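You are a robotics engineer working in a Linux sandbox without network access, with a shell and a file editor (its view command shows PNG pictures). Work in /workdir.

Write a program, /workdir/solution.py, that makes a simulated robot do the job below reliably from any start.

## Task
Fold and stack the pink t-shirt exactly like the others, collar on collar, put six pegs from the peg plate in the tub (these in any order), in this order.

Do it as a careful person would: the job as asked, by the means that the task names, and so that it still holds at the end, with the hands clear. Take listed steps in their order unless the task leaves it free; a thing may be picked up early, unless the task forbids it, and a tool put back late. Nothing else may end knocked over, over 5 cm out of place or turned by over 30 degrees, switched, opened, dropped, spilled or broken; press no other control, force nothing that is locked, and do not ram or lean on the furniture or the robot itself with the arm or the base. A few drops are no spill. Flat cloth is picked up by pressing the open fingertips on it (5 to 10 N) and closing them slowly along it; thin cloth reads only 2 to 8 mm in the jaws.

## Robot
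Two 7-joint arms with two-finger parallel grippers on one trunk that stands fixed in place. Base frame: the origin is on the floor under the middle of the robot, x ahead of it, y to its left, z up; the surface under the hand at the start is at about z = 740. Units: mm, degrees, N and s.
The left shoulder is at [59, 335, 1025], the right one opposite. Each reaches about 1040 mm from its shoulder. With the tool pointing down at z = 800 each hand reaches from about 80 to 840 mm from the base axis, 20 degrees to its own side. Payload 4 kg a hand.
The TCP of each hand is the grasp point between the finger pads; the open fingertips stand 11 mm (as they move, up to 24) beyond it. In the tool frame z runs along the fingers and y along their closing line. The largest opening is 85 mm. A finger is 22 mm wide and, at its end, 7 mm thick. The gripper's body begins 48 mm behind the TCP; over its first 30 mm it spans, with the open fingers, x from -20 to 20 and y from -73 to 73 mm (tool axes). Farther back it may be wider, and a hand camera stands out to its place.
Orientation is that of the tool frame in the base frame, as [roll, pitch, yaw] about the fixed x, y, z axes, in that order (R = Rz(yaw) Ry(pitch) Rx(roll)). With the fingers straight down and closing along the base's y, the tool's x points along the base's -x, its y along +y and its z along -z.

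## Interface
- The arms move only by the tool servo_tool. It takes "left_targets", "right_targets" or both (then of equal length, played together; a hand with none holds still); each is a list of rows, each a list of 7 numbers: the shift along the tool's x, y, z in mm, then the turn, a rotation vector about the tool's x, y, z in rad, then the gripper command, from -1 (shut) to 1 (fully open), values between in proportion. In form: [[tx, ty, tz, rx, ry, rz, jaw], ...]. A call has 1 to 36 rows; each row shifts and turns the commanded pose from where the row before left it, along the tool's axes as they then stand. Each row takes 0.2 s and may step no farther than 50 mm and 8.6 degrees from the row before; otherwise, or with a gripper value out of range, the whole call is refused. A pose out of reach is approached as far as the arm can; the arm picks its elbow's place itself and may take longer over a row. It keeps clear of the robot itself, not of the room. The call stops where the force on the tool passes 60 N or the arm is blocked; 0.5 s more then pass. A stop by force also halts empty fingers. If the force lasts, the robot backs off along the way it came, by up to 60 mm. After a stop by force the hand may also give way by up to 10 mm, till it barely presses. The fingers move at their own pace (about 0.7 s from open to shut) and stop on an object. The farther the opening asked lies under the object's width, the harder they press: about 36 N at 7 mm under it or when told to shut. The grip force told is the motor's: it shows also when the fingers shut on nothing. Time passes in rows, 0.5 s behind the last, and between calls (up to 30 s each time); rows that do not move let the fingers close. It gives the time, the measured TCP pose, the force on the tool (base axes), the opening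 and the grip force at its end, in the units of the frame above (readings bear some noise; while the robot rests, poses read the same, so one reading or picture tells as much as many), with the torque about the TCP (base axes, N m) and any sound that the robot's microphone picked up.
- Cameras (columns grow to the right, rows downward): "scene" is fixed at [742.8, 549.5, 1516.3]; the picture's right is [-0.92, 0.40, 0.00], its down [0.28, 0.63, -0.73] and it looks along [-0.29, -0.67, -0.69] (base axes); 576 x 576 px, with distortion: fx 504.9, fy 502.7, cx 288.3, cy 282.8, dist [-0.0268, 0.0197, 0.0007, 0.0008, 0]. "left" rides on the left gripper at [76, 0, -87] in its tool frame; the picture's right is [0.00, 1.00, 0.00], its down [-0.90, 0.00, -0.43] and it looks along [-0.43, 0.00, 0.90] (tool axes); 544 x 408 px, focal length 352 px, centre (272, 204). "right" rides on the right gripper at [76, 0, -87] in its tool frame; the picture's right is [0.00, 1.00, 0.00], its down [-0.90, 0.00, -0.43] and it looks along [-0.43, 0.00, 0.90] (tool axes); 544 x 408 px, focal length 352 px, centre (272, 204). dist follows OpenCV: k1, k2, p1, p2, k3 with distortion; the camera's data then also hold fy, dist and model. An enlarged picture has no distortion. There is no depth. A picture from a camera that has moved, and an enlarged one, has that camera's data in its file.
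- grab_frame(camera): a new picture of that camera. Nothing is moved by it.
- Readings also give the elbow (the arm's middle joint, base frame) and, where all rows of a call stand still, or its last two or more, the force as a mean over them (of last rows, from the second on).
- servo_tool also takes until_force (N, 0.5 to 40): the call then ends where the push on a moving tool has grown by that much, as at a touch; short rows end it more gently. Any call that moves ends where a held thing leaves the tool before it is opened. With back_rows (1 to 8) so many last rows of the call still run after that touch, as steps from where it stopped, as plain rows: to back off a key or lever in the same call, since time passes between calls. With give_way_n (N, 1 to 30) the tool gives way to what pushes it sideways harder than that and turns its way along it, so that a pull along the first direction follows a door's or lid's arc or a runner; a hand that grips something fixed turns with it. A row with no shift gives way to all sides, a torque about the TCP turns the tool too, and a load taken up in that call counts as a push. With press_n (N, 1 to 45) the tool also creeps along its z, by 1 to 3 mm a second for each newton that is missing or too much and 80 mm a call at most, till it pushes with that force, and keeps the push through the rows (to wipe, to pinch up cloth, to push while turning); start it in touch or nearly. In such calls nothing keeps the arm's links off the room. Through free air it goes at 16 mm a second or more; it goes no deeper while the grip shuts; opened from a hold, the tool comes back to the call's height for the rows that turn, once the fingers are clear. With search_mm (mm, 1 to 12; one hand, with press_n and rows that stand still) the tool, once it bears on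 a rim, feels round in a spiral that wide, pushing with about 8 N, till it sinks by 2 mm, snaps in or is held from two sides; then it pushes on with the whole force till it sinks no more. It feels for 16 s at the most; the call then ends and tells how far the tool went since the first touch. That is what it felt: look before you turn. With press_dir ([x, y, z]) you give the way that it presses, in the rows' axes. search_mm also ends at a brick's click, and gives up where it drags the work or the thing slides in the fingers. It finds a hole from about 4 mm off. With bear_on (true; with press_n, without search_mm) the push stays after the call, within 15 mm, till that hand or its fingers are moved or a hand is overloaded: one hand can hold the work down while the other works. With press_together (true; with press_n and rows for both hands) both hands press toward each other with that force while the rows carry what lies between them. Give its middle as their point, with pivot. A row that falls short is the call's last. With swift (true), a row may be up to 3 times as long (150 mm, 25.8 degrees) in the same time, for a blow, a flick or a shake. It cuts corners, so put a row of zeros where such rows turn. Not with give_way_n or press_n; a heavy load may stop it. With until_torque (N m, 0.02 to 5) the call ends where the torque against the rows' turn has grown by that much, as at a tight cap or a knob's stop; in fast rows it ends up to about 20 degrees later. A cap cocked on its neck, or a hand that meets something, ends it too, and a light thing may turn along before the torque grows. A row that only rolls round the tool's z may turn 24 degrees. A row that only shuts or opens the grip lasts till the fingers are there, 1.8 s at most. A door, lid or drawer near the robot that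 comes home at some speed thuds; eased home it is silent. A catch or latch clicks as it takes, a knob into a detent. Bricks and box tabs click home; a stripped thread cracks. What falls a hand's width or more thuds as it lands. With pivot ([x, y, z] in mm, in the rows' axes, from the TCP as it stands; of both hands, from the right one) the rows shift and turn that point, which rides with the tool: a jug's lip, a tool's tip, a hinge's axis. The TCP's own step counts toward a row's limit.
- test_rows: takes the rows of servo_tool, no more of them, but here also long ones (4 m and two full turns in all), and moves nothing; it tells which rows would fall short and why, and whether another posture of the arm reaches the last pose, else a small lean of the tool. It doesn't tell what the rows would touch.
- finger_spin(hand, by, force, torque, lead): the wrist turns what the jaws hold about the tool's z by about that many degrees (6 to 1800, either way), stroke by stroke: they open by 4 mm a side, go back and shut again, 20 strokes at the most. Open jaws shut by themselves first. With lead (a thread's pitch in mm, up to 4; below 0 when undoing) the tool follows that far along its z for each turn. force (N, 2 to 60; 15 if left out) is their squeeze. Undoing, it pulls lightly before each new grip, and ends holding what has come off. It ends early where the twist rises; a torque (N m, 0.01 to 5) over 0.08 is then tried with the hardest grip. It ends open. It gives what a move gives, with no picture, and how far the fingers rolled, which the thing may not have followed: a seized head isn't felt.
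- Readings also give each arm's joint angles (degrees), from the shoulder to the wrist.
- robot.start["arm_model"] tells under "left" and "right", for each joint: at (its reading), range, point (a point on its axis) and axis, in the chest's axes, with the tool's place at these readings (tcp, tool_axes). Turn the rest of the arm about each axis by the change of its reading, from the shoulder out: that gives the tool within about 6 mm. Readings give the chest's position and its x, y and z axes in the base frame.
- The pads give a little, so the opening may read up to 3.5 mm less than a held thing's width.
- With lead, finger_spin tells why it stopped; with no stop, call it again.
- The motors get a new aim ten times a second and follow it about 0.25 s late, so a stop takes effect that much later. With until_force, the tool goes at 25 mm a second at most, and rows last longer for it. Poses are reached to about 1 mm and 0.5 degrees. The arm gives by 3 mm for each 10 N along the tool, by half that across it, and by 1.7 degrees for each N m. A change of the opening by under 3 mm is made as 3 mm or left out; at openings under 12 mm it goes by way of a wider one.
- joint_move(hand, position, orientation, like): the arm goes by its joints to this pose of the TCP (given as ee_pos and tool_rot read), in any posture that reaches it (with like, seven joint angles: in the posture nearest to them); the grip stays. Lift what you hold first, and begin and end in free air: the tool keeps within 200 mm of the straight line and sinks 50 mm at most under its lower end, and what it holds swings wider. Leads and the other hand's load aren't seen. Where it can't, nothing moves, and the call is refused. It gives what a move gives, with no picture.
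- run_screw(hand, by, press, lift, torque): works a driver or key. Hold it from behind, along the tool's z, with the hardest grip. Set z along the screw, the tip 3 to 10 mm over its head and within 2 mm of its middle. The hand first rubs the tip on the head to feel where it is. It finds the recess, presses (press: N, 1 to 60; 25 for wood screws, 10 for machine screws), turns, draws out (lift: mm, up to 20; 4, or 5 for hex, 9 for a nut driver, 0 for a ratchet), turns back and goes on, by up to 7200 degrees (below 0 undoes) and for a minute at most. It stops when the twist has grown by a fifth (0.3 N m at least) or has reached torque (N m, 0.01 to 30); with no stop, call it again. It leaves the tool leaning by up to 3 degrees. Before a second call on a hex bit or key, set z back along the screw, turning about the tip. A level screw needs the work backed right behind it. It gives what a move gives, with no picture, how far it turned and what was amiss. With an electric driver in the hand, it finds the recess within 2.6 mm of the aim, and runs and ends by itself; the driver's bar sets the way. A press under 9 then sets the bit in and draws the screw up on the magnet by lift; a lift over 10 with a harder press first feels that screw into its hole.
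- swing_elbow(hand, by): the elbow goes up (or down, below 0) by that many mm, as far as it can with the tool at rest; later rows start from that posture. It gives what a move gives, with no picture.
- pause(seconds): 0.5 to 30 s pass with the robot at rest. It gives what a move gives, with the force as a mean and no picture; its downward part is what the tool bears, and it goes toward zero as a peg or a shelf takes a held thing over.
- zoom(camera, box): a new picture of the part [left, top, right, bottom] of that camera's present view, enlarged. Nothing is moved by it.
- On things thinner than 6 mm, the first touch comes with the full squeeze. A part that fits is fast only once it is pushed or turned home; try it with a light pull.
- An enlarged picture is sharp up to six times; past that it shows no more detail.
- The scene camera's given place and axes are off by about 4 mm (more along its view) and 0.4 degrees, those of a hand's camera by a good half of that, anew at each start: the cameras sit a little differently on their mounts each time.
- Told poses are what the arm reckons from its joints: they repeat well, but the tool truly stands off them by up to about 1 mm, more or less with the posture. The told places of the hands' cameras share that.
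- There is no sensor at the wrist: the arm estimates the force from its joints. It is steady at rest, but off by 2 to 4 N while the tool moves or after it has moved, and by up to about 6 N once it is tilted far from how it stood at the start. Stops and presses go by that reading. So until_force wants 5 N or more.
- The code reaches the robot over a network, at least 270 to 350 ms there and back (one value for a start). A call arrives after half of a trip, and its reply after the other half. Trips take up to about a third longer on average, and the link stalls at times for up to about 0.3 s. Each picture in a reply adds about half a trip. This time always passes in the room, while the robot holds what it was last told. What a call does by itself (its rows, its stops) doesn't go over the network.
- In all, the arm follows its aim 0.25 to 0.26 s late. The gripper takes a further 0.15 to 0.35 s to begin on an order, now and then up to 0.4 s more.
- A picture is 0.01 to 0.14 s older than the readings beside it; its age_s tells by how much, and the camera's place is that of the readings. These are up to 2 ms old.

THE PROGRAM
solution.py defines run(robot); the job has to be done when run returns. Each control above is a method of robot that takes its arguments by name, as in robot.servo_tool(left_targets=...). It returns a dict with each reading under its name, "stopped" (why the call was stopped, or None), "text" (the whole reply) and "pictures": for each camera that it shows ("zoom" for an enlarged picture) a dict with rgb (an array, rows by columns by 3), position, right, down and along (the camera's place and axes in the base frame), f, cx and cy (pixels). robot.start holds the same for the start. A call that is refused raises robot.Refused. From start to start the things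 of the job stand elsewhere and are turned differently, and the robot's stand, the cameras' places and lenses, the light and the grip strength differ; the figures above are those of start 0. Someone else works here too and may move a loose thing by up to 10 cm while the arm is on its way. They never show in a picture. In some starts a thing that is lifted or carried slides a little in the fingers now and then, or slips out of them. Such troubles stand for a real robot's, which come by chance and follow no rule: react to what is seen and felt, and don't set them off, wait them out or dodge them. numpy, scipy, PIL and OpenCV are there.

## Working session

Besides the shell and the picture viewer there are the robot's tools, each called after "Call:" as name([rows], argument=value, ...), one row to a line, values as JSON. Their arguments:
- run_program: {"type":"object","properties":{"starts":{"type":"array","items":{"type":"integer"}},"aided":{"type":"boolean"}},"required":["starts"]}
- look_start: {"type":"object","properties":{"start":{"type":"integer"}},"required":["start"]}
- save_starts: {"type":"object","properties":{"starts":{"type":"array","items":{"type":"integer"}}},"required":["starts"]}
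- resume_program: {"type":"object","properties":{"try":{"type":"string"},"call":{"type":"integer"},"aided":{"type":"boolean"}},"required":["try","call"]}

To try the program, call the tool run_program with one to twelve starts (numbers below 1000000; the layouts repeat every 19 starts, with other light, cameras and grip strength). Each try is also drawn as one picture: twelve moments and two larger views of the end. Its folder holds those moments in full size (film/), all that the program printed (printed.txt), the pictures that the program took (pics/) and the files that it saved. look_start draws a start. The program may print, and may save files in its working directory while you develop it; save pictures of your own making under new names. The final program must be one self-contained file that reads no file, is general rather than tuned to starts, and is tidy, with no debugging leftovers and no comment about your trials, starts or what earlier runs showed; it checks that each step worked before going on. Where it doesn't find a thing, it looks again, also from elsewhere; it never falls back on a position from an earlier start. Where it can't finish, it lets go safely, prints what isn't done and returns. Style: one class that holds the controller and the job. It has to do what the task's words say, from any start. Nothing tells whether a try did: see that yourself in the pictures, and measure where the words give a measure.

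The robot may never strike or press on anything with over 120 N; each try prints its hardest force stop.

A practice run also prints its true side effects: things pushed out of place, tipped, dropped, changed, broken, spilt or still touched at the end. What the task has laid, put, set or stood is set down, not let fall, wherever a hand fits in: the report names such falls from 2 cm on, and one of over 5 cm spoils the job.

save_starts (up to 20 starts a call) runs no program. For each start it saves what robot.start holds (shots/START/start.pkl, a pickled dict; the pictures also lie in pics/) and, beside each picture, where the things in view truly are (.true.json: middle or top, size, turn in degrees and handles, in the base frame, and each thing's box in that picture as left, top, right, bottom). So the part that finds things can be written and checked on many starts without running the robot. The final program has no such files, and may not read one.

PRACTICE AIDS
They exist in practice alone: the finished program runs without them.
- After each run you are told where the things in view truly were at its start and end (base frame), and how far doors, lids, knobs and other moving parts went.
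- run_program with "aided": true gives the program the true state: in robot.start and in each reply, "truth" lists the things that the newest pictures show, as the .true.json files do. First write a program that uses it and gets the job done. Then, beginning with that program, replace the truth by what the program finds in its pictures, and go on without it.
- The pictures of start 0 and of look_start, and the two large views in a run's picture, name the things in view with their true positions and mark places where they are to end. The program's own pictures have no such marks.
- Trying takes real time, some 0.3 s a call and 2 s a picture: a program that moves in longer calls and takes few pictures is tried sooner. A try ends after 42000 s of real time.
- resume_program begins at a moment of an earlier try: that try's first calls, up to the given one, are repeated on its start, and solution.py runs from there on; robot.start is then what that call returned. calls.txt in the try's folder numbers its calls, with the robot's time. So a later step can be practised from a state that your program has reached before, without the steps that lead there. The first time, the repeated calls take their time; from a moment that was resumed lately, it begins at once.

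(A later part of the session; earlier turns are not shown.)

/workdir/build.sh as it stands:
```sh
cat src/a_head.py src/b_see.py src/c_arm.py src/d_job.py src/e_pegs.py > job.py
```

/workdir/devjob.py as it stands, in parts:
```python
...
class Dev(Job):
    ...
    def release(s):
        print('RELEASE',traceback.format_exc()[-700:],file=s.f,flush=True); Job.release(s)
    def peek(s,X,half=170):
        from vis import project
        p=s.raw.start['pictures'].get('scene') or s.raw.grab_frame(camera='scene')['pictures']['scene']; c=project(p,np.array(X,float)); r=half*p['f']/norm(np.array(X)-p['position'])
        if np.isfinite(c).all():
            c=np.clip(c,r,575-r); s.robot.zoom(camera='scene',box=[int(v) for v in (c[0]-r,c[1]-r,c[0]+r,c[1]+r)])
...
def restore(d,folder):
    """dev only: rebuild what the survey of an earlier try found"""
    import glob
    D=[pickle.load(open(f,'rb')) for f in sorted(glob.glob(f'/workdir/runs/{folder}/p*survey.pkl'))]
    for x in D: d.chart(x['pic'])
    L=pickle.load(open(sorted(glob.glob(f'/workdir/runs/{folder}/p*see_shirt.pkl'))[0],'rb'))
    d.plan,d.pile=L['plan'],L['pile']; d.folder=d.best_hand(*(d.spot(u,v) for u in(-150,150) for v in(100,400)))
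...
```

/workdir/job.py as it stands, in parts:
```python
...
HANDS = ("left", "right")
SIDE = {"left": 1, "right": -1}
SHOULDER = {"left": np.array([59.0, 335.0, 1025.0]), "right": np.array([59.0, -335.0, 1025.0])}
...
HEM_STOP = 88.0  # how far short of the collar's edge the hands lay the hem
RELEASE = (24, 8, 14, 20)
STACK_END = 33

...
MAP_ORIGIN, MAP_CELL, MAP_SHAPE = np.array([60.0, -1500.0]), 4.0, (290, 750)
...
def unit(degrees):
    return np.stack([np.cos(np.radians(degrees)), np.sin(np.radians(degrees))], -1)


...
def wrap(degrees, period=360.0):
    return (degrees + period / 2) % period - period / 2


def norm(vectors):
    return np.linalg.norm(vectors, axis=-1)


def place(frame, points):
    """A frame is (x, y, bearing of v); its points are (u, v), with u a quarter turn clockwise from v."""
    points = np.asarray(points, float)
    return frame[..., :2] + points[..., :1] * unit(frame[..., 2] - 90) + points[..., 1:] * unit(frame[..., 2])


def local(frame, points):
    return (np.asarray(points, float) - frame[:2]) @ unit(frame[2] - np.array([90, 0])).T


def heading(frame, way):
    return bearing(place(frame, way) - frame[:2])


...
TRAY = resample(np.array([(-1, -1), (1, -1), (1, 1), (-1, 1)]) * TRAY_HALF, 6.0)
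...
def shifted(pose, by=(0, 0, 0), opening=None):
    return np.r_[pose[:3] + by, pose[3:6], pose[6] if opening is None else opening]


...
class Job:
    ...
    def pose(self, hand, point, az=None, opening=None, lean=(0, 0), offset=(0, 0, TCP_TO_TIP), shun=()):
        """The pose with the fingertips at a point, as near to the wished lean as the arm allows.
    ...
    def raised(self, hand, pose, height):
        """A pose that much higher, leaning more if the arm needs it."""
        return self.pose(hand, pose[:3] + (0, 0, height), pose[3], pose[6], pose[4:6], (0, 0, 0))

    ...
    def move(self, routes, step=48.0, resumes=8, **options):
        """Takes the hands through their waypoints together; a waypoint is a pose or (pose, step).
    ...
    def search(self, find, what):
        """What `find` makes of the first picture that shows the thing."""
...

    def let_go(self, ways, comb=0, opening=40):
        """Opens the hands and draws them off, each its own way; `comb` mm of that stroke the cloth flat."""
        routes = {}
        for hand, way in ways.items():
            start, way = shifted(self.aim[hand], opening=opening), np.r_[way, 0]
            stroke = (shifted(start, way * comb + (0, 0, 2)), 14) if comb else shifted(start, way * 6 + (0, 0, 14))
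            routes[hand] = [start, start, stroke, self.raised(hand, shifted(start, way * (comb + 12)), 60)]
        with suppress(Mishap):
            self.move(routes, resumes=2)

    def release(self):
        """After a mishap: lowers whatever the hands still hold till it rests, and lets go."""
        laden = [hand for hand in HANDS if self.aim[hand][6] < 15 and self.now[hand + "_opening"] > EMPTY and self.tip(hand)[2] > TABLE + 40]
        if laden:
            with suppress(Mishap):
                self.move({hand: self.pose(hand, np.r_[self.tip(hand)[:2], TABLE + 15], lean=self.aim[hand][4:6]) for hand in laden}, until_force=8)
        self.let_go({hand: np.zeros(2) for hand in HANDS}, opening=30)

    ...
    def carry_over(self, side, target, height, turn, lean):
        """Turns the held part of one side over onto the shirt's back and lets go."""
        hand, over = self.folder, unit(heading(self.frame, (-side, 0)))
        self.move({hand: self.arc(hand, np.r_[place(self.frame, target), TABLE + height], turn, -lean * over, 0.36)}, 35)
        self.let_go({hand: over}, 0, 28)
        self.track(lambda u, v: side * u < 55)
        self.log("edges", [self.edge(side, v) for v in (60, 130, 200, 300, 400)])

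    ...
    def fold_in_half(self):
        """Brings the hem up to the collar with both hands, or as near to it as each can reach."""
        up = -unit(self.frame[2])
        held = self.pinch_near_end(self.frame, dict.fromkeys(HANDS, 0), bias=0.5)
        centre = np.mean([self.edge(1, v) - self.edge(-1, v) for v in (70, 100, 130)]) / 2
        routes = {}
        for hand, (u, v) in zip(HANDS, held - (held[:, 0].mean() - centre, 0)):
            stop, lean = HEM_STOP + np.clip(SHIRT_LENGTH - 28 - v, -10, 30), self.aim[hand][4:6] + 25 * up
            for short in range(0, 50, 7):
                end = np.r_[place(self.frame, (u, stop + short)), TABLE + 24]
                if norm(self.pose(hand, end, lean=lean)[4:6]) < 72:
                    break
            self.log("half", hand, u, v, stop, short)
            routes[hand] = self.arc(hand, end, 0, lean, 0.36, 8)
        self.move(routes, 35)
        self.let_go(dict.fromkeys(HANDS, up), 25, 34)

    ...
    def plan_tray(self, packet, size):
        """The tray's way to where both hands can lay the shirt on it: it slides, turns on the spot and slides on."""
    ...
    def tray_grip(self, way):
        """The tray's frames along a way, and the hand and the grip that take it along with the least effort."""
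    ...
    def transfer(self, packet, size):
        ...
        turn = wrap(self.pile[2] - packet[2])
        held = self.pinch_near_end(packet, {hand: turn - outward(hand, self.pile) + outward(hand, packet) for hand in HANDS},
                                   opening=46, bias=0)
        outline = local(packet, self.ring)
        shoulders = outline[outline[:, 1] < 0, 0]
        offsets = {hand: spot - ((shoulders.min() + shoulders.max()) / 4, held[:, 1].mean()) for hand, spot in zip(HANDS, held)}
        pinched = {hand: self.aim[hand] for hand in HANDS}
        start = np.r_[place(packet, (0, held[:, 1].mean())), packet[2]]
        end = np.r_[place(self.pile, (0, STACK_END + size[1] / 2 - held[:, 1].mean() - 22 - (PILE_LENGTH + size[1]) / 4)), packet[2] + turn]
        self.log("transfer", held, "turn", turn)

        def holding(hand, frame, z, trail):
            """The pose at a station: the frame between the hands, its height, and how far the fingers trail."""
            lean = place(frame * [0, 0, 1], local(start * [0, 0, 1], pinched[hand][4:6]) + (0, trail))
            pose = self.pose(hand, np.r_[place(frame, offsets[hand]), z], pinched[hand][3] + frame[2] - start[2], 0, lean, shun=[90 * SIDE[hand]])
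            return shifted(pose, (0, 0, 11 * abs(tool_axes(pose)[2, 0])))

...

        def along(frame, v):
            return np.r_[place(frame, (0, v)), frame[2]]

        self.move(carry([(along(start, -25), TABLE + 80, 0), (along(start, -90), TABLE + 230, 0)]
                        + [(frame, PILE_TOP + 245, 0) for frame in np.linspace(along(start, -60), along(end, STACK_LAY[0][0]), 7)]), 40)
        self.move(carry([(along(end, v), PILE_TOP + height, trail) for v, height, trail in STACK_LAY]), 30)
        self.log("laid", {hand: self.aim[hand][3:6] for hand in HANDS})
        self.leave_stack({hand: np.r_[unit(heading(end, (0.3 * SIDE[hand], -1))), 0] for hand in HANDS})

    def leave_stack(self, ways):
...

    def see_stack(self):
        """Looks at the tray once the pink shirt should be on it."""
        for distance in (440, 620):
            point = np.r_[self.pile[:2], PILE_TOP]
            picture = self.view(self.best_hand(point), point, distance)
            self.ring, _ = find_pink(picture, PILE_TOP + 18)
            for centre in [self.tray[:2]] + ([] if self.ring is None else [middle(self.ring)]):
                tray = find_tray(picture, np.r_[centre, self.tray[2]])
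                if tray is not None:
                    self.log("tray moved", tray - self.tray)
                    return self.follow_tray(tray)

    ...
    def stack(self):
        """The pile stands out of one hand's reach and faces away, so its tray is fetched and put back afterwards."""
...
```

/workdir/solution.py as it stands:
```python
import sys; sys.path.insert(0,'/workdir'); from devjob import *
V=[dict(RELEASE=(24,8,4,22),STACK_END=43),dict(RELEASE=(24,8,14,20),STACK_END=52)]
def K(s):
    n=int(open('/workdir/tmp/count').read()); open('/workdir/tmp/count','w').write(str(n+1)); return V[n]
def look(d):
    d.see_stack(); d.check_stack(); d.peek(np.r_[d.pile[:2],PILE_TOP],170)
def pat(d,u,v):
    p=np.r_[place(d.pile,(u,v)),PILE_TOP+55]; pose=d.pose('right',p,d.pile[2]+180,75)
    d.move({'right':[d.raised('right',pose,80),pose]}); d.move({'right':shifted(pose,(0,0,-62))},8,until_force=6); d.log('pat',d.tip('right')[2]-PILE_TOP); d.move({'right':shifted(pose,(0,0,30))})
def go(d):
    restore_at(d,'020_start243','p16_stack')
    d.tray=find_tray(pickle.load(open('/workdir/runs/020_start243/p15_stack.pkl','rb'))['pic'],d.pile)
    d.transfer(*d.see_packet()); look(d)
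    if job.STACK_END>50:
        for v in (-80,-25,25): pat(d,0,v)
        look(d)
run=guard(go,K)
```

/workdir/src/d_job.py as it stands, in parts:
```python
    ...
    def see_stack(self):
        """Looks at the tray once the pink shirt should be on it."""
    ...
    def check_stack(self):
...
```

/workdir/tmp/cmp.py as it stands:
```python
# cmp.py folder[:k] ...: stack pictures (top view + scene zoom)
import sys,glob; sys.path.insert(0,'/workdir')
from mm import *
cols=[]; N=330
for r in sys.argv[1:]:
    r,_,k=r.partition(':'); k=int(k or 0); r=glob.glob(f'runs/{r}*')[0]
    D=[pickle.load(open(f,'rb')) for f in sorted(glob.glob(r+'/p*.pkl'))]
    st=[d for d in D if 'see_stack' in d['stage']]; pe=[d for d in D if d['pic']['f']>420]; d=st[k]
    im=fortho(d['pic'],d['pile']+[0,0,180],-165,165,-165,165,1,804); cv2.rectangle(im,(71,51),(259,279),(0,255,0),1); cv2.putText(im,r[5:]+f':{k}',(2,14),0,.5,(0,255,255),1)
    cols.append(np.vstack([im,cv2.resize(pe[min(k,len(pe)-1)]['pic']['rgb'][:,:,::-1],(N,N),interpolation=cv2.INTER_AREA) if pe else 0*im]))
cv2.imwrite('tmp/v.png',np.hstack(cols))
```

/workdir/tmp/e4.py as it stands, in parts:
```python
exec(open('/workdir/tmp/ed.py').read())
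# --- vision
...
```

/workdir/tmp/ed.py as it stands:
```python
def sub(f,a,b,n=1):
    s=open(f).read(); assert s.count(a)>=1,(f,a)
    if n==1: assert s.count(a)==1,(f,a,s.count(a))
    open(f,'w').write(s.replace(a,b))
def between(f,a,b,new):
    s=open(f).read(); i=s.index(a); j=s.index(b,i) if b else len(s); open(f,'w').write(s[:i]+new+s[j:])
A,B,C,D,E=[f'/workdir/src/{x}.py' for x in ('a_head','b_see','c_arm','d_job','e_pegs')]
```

```bash
cd /workdir; grep -hE "stacked|see_stack C|^> pat|Error|^\{" runs/02[23]_*/log.txt | cut -c1-150; python3 tmp/cmp.py 022 023:0 023:1
```

```text
{'RELEASE': (24, 8, 14, 20), 'STACK_END': 52}
 12 PIC p01_see_stack C 397 -486 803, 399 -379 801, 485 -464 803, 447 -370 800, 376 -429 787, 484 -406 800 top823 open0.27
> stacked [464 -408 -169] [[5 5] [-1.27 -17]] fill 0.88Traceback (most recent call last):
  File "/workdir/tmp/cmp.py", line 8, in <module>
    st=[d for d in D if 'see_stack' in d['stage']]; pe=[d for d in D if d['pic']['f']>420]; d=st[k]
                                                                                              ~~^^^
IndexError: list index out of range
```

View /workdir/tmp/v.png

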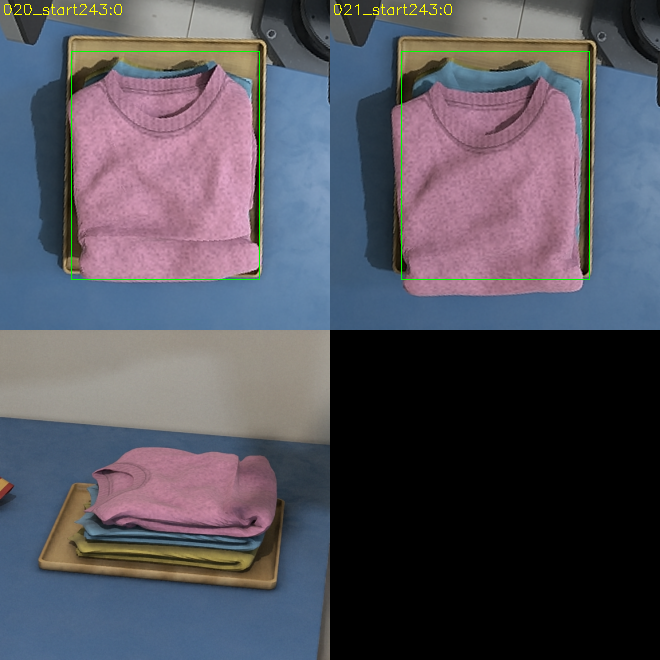

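```bash
cd /workdir; cat tmp/count; echo; cut -c1-170 runs/022_start243/log.txt | tail -14; cat runs/022_start243/printed.txt; ls runs/022_start243 | head -20; diff solution.py runs/022_start243/solution.py; python3 tmp/cmp.py 020_start243 021 022
```

```text
3
  4   12 t303.7 se transfer.pinch_nea.pinch |l 614 -130 849 F 0 1 -2 o46.4 J 26 -25 9 54 |r 611 -267 846 F 0 0 -2 o46.0 J 19 30 -34 -72 
  5   27 t307.1 se transfer.pinch_nea.pinch |l 615 -130 786 F 0 2 0 o46.4 J 26 -24 10 54 |r 612 -268 784 F 0 1 -1 o46.0 J 17 28 -37 -68 
  6  112 t311.7 se transfer.pinch_nea.pinch |l 618 -130 773 F 0 2 10 o9.1 J 26 -24 10 54 |r 617 -268 772 F 4 -2 14 o9.1 J 17 27 -38 -67 
> transfer [[63 92] [-67 88]] turn 14
  7  213 t317.9 se transfer             |l 279 -371 1059 F -1 0 -1 o8.7 J 67 -16 11 3 |r 310 -509 1056 F 1 1 -2 o7.6 J -3 41 -8 -32 
  8  303 t321.4 se transfer             |l 527 -317 826 F 0 0 0 o8.7 J 32 -37 -4 43 |r 563 -458 822 F 0 3 0 o7.6 J -1 33 -20 -54 
> laid {l[-79 -15 -39] r[-79 -32 0.91]}
  9  356 t323.6 se transfer.leave_sta   |l 542 -308 897 F 0 2 -3 o23.6 J 30 -39 -6 43 |r 581 -460 894 F 1 0 -4 o23.6 J 1 35 -17 -56 
 10  362 t325.4 se see_stack.alone      |l 542 -309 922 F -1 2 -1 o23.6 J 27 -41 -8 45 |r 581 -459 920 F 2 0 -2 o23.6 J 2 35 -17 -55 
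 11  368 t329.8 se see_stack.alone      |l 432 261 1152 F -2 0 -1 o85.1 J 2 -10 3 -13 |r 397 -406 1114 F -1 -1 -1 o85.1 J 12 23 1 12 
 12 PIC p01_see_stack C 397 -486 803, 399 -379 801, 485 -464 803, 447 -370 800, 376 -429 787, 484 -406 800 top823 open0.27
> tray moved [0.12 -0.73 -0.28]
> stacked [464 -408 -169] [[5 5] [-1.27 -17]] fill 0.88
 13 PIC p02_dev C 397 -486 803, 399 -379 801, 485 -464 803, 447 -370 800, 376 -429 787, 484 -406 800 top823 open0.27
calls.txt
film
film.png
log.txt
p00_see_packet.pkl
p01_see_stack.pkl
p02_dev.pkl
pics
printed.txt
solution.py
```

View /workdir/tmp/v.png

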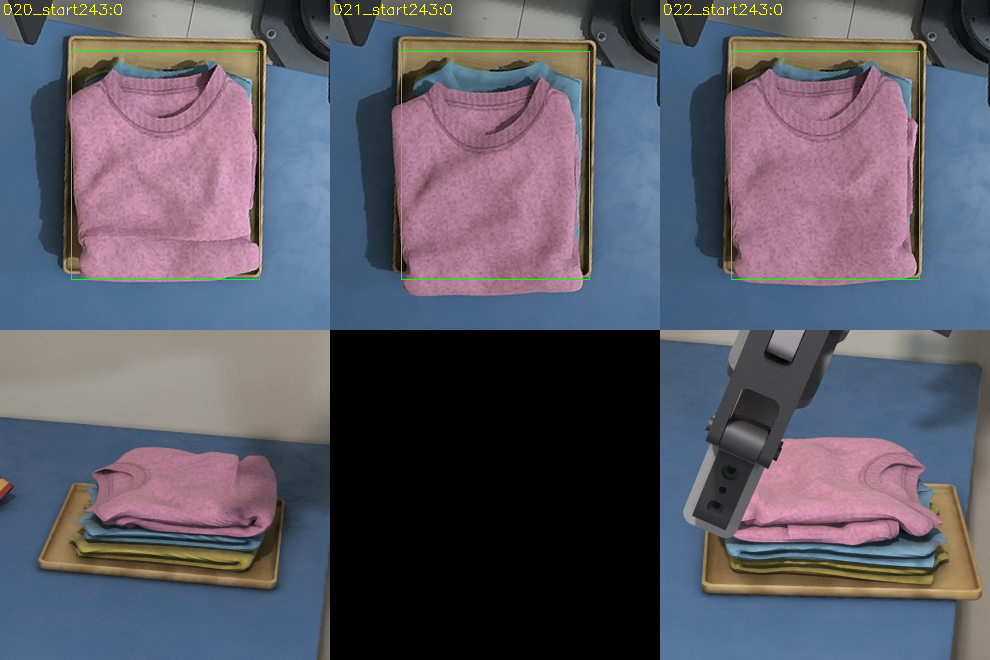

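```bash
cd /workdir; python3 - <<'E'
s=open('solution.py').read()
i=s.index('V=[');j=s.index('def look')
s=s[:i]+"K=lambda s:dict(RELEASE=(24,8,14,20),STACK_END=52)\n"+s[j:]
s=s.replace("d.see_stack(); d.check_stack(); d.peek(","d.see_stack(); d.check_stack(); d.move({'right':d.pose('right',(440,-620,1150),0,85,(20,0))}); d.peek(")
open('solution.py','w').write(s)
E
```

```text
(no output)
```

Call:
resume_program(try="020_start243", call=105, aided=true)

```text
start 243: the program ran to its end; ended at 361 s after 30 calls; force stops 0; side effects: clothes tray was pushed out of place; picture: runs/024_start243/film.png
truly, at the start (base frame, mm): pink t-shirt middle [903.0, 109.0, 772.0], its own corners (two of the hem, then the upper outer ends) [[981.0, 100.0, 741.0], [909.0, 104.0, 741.0], [870.0, 214.0, 741.0], [944.0, 24.0, 741.0]], the middle of its top edge [823.0, 144.0, 745.0], 21% lying open; peg middle [420.0, 173.0, 752.0], turned 41.0 degrees; peg middle [524.0, 62.0, 752.0], turned 46.0 degrees; peg middle [472.0, 117.0, 752.0], turned 43.0 degrees; peg middle [388.0, 195.0, 752.0], turned -137.0 degrees; peg middle [492.0, 84.0, 752.0], turned -140.0 degrees; peg middle [440.0, 139.0, 752.0], turned -133.0 degrees; grooved post middle [650.0, 415.0, 829.0], turned -90.0 degrees; top frame middle [450.0, 420.0, 745.0], turned -90.0 degrees; peg plate middle [456.0, 128.0, 745.0], turned 43.0 degrees; corner knob middle [570.0, 410.0, 752.0], turned -90.0 degrees; grooved post middle [650.0, 465.0, 829.0], turned -90.0 degrees; corner knob middle [570.0, 465.0, 752.0], turned -90.0 degrees; grooved post middle [650.0, 515.0, 829.0], turned -90.0 degrees; tub middle [690.0, 129.0, 778.0], turned -9.0 degrees; corner knob middle [570.0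, 520.0, 752.0], turned -90.0 degrees
truly, at the end (base frame, mm): pink t-shirt middle [476.0, -408.0, 798.0], its own corners (two of the hem, then the upper outer ends) [[397.0, -466.0, 806.0], [386.0, -384.0, 800.0], [476.0, -467.0, 800.0], [438.0, -374.0, 800.0]], the middle of its top edge [367.0, -429.0, 787.0], 27% lying open; peg middle [420.0, 173.0, 752.0], turned 41.0 degrees; tub top [690.0, 130.0, 744.0], turned -10.0 degrees; peg middle [524.0, 62.0, 752.0], turned 46.0 degrees; peg middle [472.0, 117.0, 752.0], turned 43.0 degrees; peg middle [388.0, 195.0, 752.0], turned -137.0 degrees; peg middle [492.0, 84.0, 752.0], turned -140.0 degrees; peg middle [440.0, 139.0, 752.0], turned -133.0 degrees; grooved post middle [650.0, 415.0, 829.0], turned -90.0 degrees; peg plate middle [456.0, 128.0, 745.0], turned 43.0 degrees; top frame middle [450.0, 420.0, 745.0], turned -90.0 degrees; grooved post middle [650.0, 465.0, 829.0], turned -90.0 degrees; corner knob middle [570.0, 410.0, 752.0], turned -90.0 degrees
```

```bash
cd /workdir; grep -hE "stacked|see_stack C|^> pat|Error|^\{" runs/024_*/log.txt | cut -c1-150; python3 tmp/cmp.py 022 024:0 024:1
```

```text
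{'RELEASE': (24, 8, 14, 20), 'STACK_END': 52}
 12 PIC p01_see_stack C 399 -468 810, 387 -383 800, 476 -466 804, 439 -372 802, 369 -430 788, 476 -408 800 top824 open0.27
> stacked [464 -408 -169] [[6 -4] [2 -10]] fill 0.87
> pat -0.10
> pat 0.20
> pat 0.00
 26 PIC p03_see_stack C 397 -466 806, 386 -384 800, 476 -467 800, 438 -374 800, 367 -429 787, 476 -408 798 top823 open0.27
> stacked [464 -407 -169] [[6 -2] [0.72 -8]] fill 0.88
```

View /workdir/tmp/v.png

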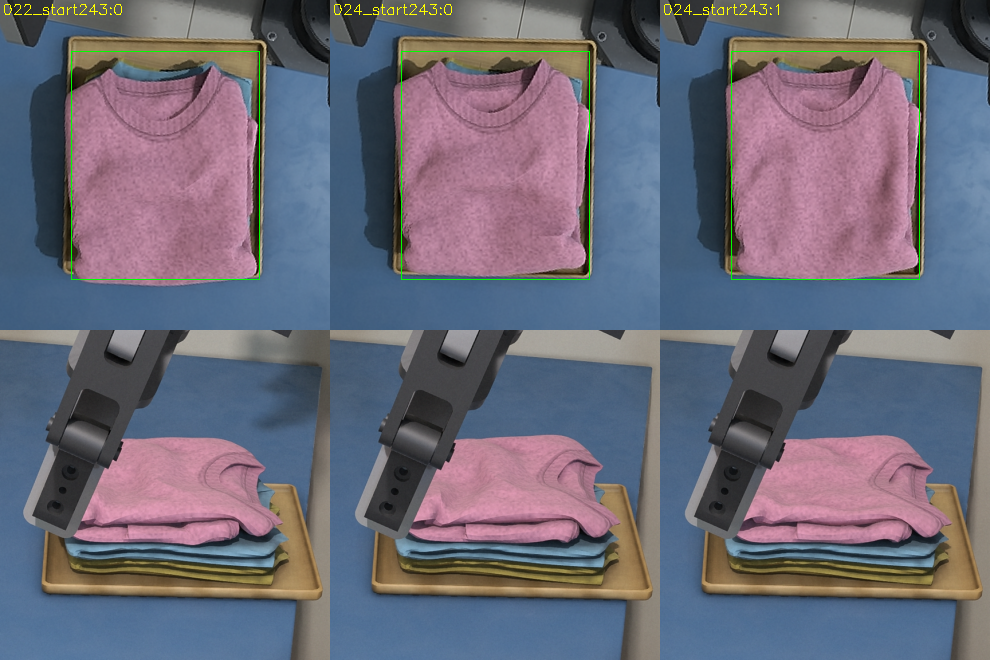

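```bash
cd /workdir; python3 - <<'E'
exec(open('tmp/ed.py').read())
sub(A,"RELEASE = (24, 8, 14, 20)\n","SLIP = 0.4\n")
sub(A,"STACK_END = 33","STACK_END = 45")
between(D,"    def let_go(self","    def release(self)",'''    def let_go(self, ways, opening=40, stroke=(6, 14), slip=None):
        """Opens the hands and draws them off, each its own way, first by a stroke (out, up) over the cloth.

        They yield as they open, so that the finger on the cloth's side pushes no pleat into it."""
        routes = {}
        for hand, way in ways.items():
            way = np.r_[way, 0]
            start = shifted(self.aim[hand], way * (SLIP if slip is None else slip) * (opening - 4), opening)
            end = shifted(start, way * stroke[0] + (0, 0, stroke[1]))
            routes[hand] = [start, start, (end, 14), self.raised(hand, shifted(end, way * 6), 50)]
        with suppress(Mishap):
            self.move(routes, resumes=2)

''')
sub(D,"self.let_go({hand: over}, 0, 28)","self.let_go({hand: over}, 28)")
sub(D,"self.let_go(dict.fromkeys(HANDS, up), 25, 34)","self.let_go(dict.fromkeys(HANDS, up), 34, (25 - 30 * SLIP, 2))")
between(D,"        self.leave_stack({hand","    def see_stack",'''        self.let_go({hand: unit(heading(end, (0.3 * SIDE[hand], -1))) for hand in HANDS}, 24, (8, 22), 0.4)

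''')
sub(D,"place(self.pile, (0, STACK_END +","place(self.pile, (3, STACK_END +")
E
sh build.sh; grep -n "let_go" job.py; cat > tmp/tp.py <<'E'
import sys,glob,pickle,re; sys.path.insert(0,'/workdir')
from devjob import *
class J(Job):
    def __init__(s):
        s.aim={h:np.array([400,0,1100,0,0,0,85.]) for h in HANDS}; s.cells=MAP_ORIGIN+MAP_CELL*np.stack(np.mgrid[:MAP_SHAPE[0],:MAP_SHAPE[1]],-1); s.bare=np.zeros(MAP_SHAPE,bool); s.low=s.bare.copy(); s.views=[]
    def log(s,*a): pass
for st in sys.argv[1:]:
    f=f'020_start{st}'; d=J(); restore(d,f); L=open(f'runs/{f}/log.txt').read()
    nums=lambda t:np.array([float(x) for x in t.split()])
    m=re.search(r'> packet \[(.*?)\] \[(.*?)\]',L); pk,size=nums(m[1]),nums(m[2]); d.tray=nums(re.search(r'> tray \[(.*?)\]',L)[1]); d.tray[2]=wrap(d.tray[2])
    w=d.plan_tray(pk,size); e=w[-1]; rim=place(e,TRAY)
    print(st,'front',d.front,[x.round() for x in w],'overhang',round(d.front-rim[:,0].min()),'gap',round((np.abs(local(pk,rim))-size/2).max(1).min()),'reach',round(norm(place(e,(66,-92))-SHOULDER['left'][:2])),round(d.tray_grip(w)[0]))
E
python3 tmp/tp.py 234 253 239 258 230 228 238
```

```text
646:            self.let_go({hand: np.zeros(2) for hand in hands})
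649:    def let_go(self, ways, opening=40, stroke=(6, 14), slip=None):
668:        self.let_go({hand: np.zeros(2) for hand in HANDS}, opening=30)
700:        self.let_go({hand: unit(heading(self.plan, (SIDE[hand], 1))) for hand in HANDS})
728:        self.let_go({hand: np.zeros(2)}, opening=70)
788:        self.let_go({hand: over}, 28)
849:        self.let_go(dict.fromkeys(HANDS, up), 34, (25 - 30 * SLIP, 2))
999:        self.let_go({hand: unit(heading(end, (0.3 * SIDE[hand], -1))) for hand in HANDS}, 24, (8, 22), 0.4)
234 front 388.0 [array([ 480., -708.,  -16.]), array([ 480., -708., -170.]), array([ 432., -540., -170.])] overhang 108 gap 7 reach 914 169
253 front 388.0 [array([ 480., -672.,  -16.]), array([ 480., -672., -180.]), array([ 444., -468., -180.])] overhang 79 gap 20 reach 878 166
239 front 280.0 [array([ 408., -840.,   23.]), array([ 408., -840., -170.]), array([ 336., -576., -170.])] overhang 96 gap 18 reach 903 191
258 front 228.0 [array([ 360., -720.,   23.]), array([ 360., -720., -180.]), array([ 360., -528., -180.])] overhang 3 gap 17 reach 889 127
230 front 240.0 [array([ 408., -600.,  -23.]), array([ 408., -600., -180.]), array([ 384., -552., -180.])] overhang -9 gap 19 reach 921 10
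228 front 284.0 [array([ 432., -600.,   26.]), array([ 432., -600., -180.]), array([ 396., -528., -180.])] overhang 23 gap 10 reach 905 53
238 front 184.0 [array([ 372., -216.,   -0.]), array([ 372., -216.,  180.]), array([ 396., -216.,  180.])] overhang -77 gap 113 reach 648 16
```

```bash
cd /workdir && ls && cat build.sh strip.py && wc -l src/*.py
```

```text
__pycache__
build.sh
core.py
dev.py
devjob.py
devlib.py
exp1.py
exp2.py
fake.py
job.py
mm.py
mont.py
om.py
pics
runs
see.py
shots
solution.py
src
start0
strip.py
tmp
vis.py
cat src/a_head.py src/b_see.py src/c_arm.py src/d_job.py src/e_pegs.py > job.py
"""job.py without its log lines -> final.py"""
import re
lines=[l for l in open('job.py').read().split('\n') if not re.match(r'\s*self\.log\(',l)]
s='\n'.join(lines).replace('except Miss as miss:\n            raise Mishap("some','XX')
open('final.py','w').write(s)
compile(s,'final.py','exec')
  140 src/a_head.py
  120 src/b_see.py
  269 src/c_arm.py
  514 src/d_job.py
  113 src/e_pegs.py
 1156 total
```

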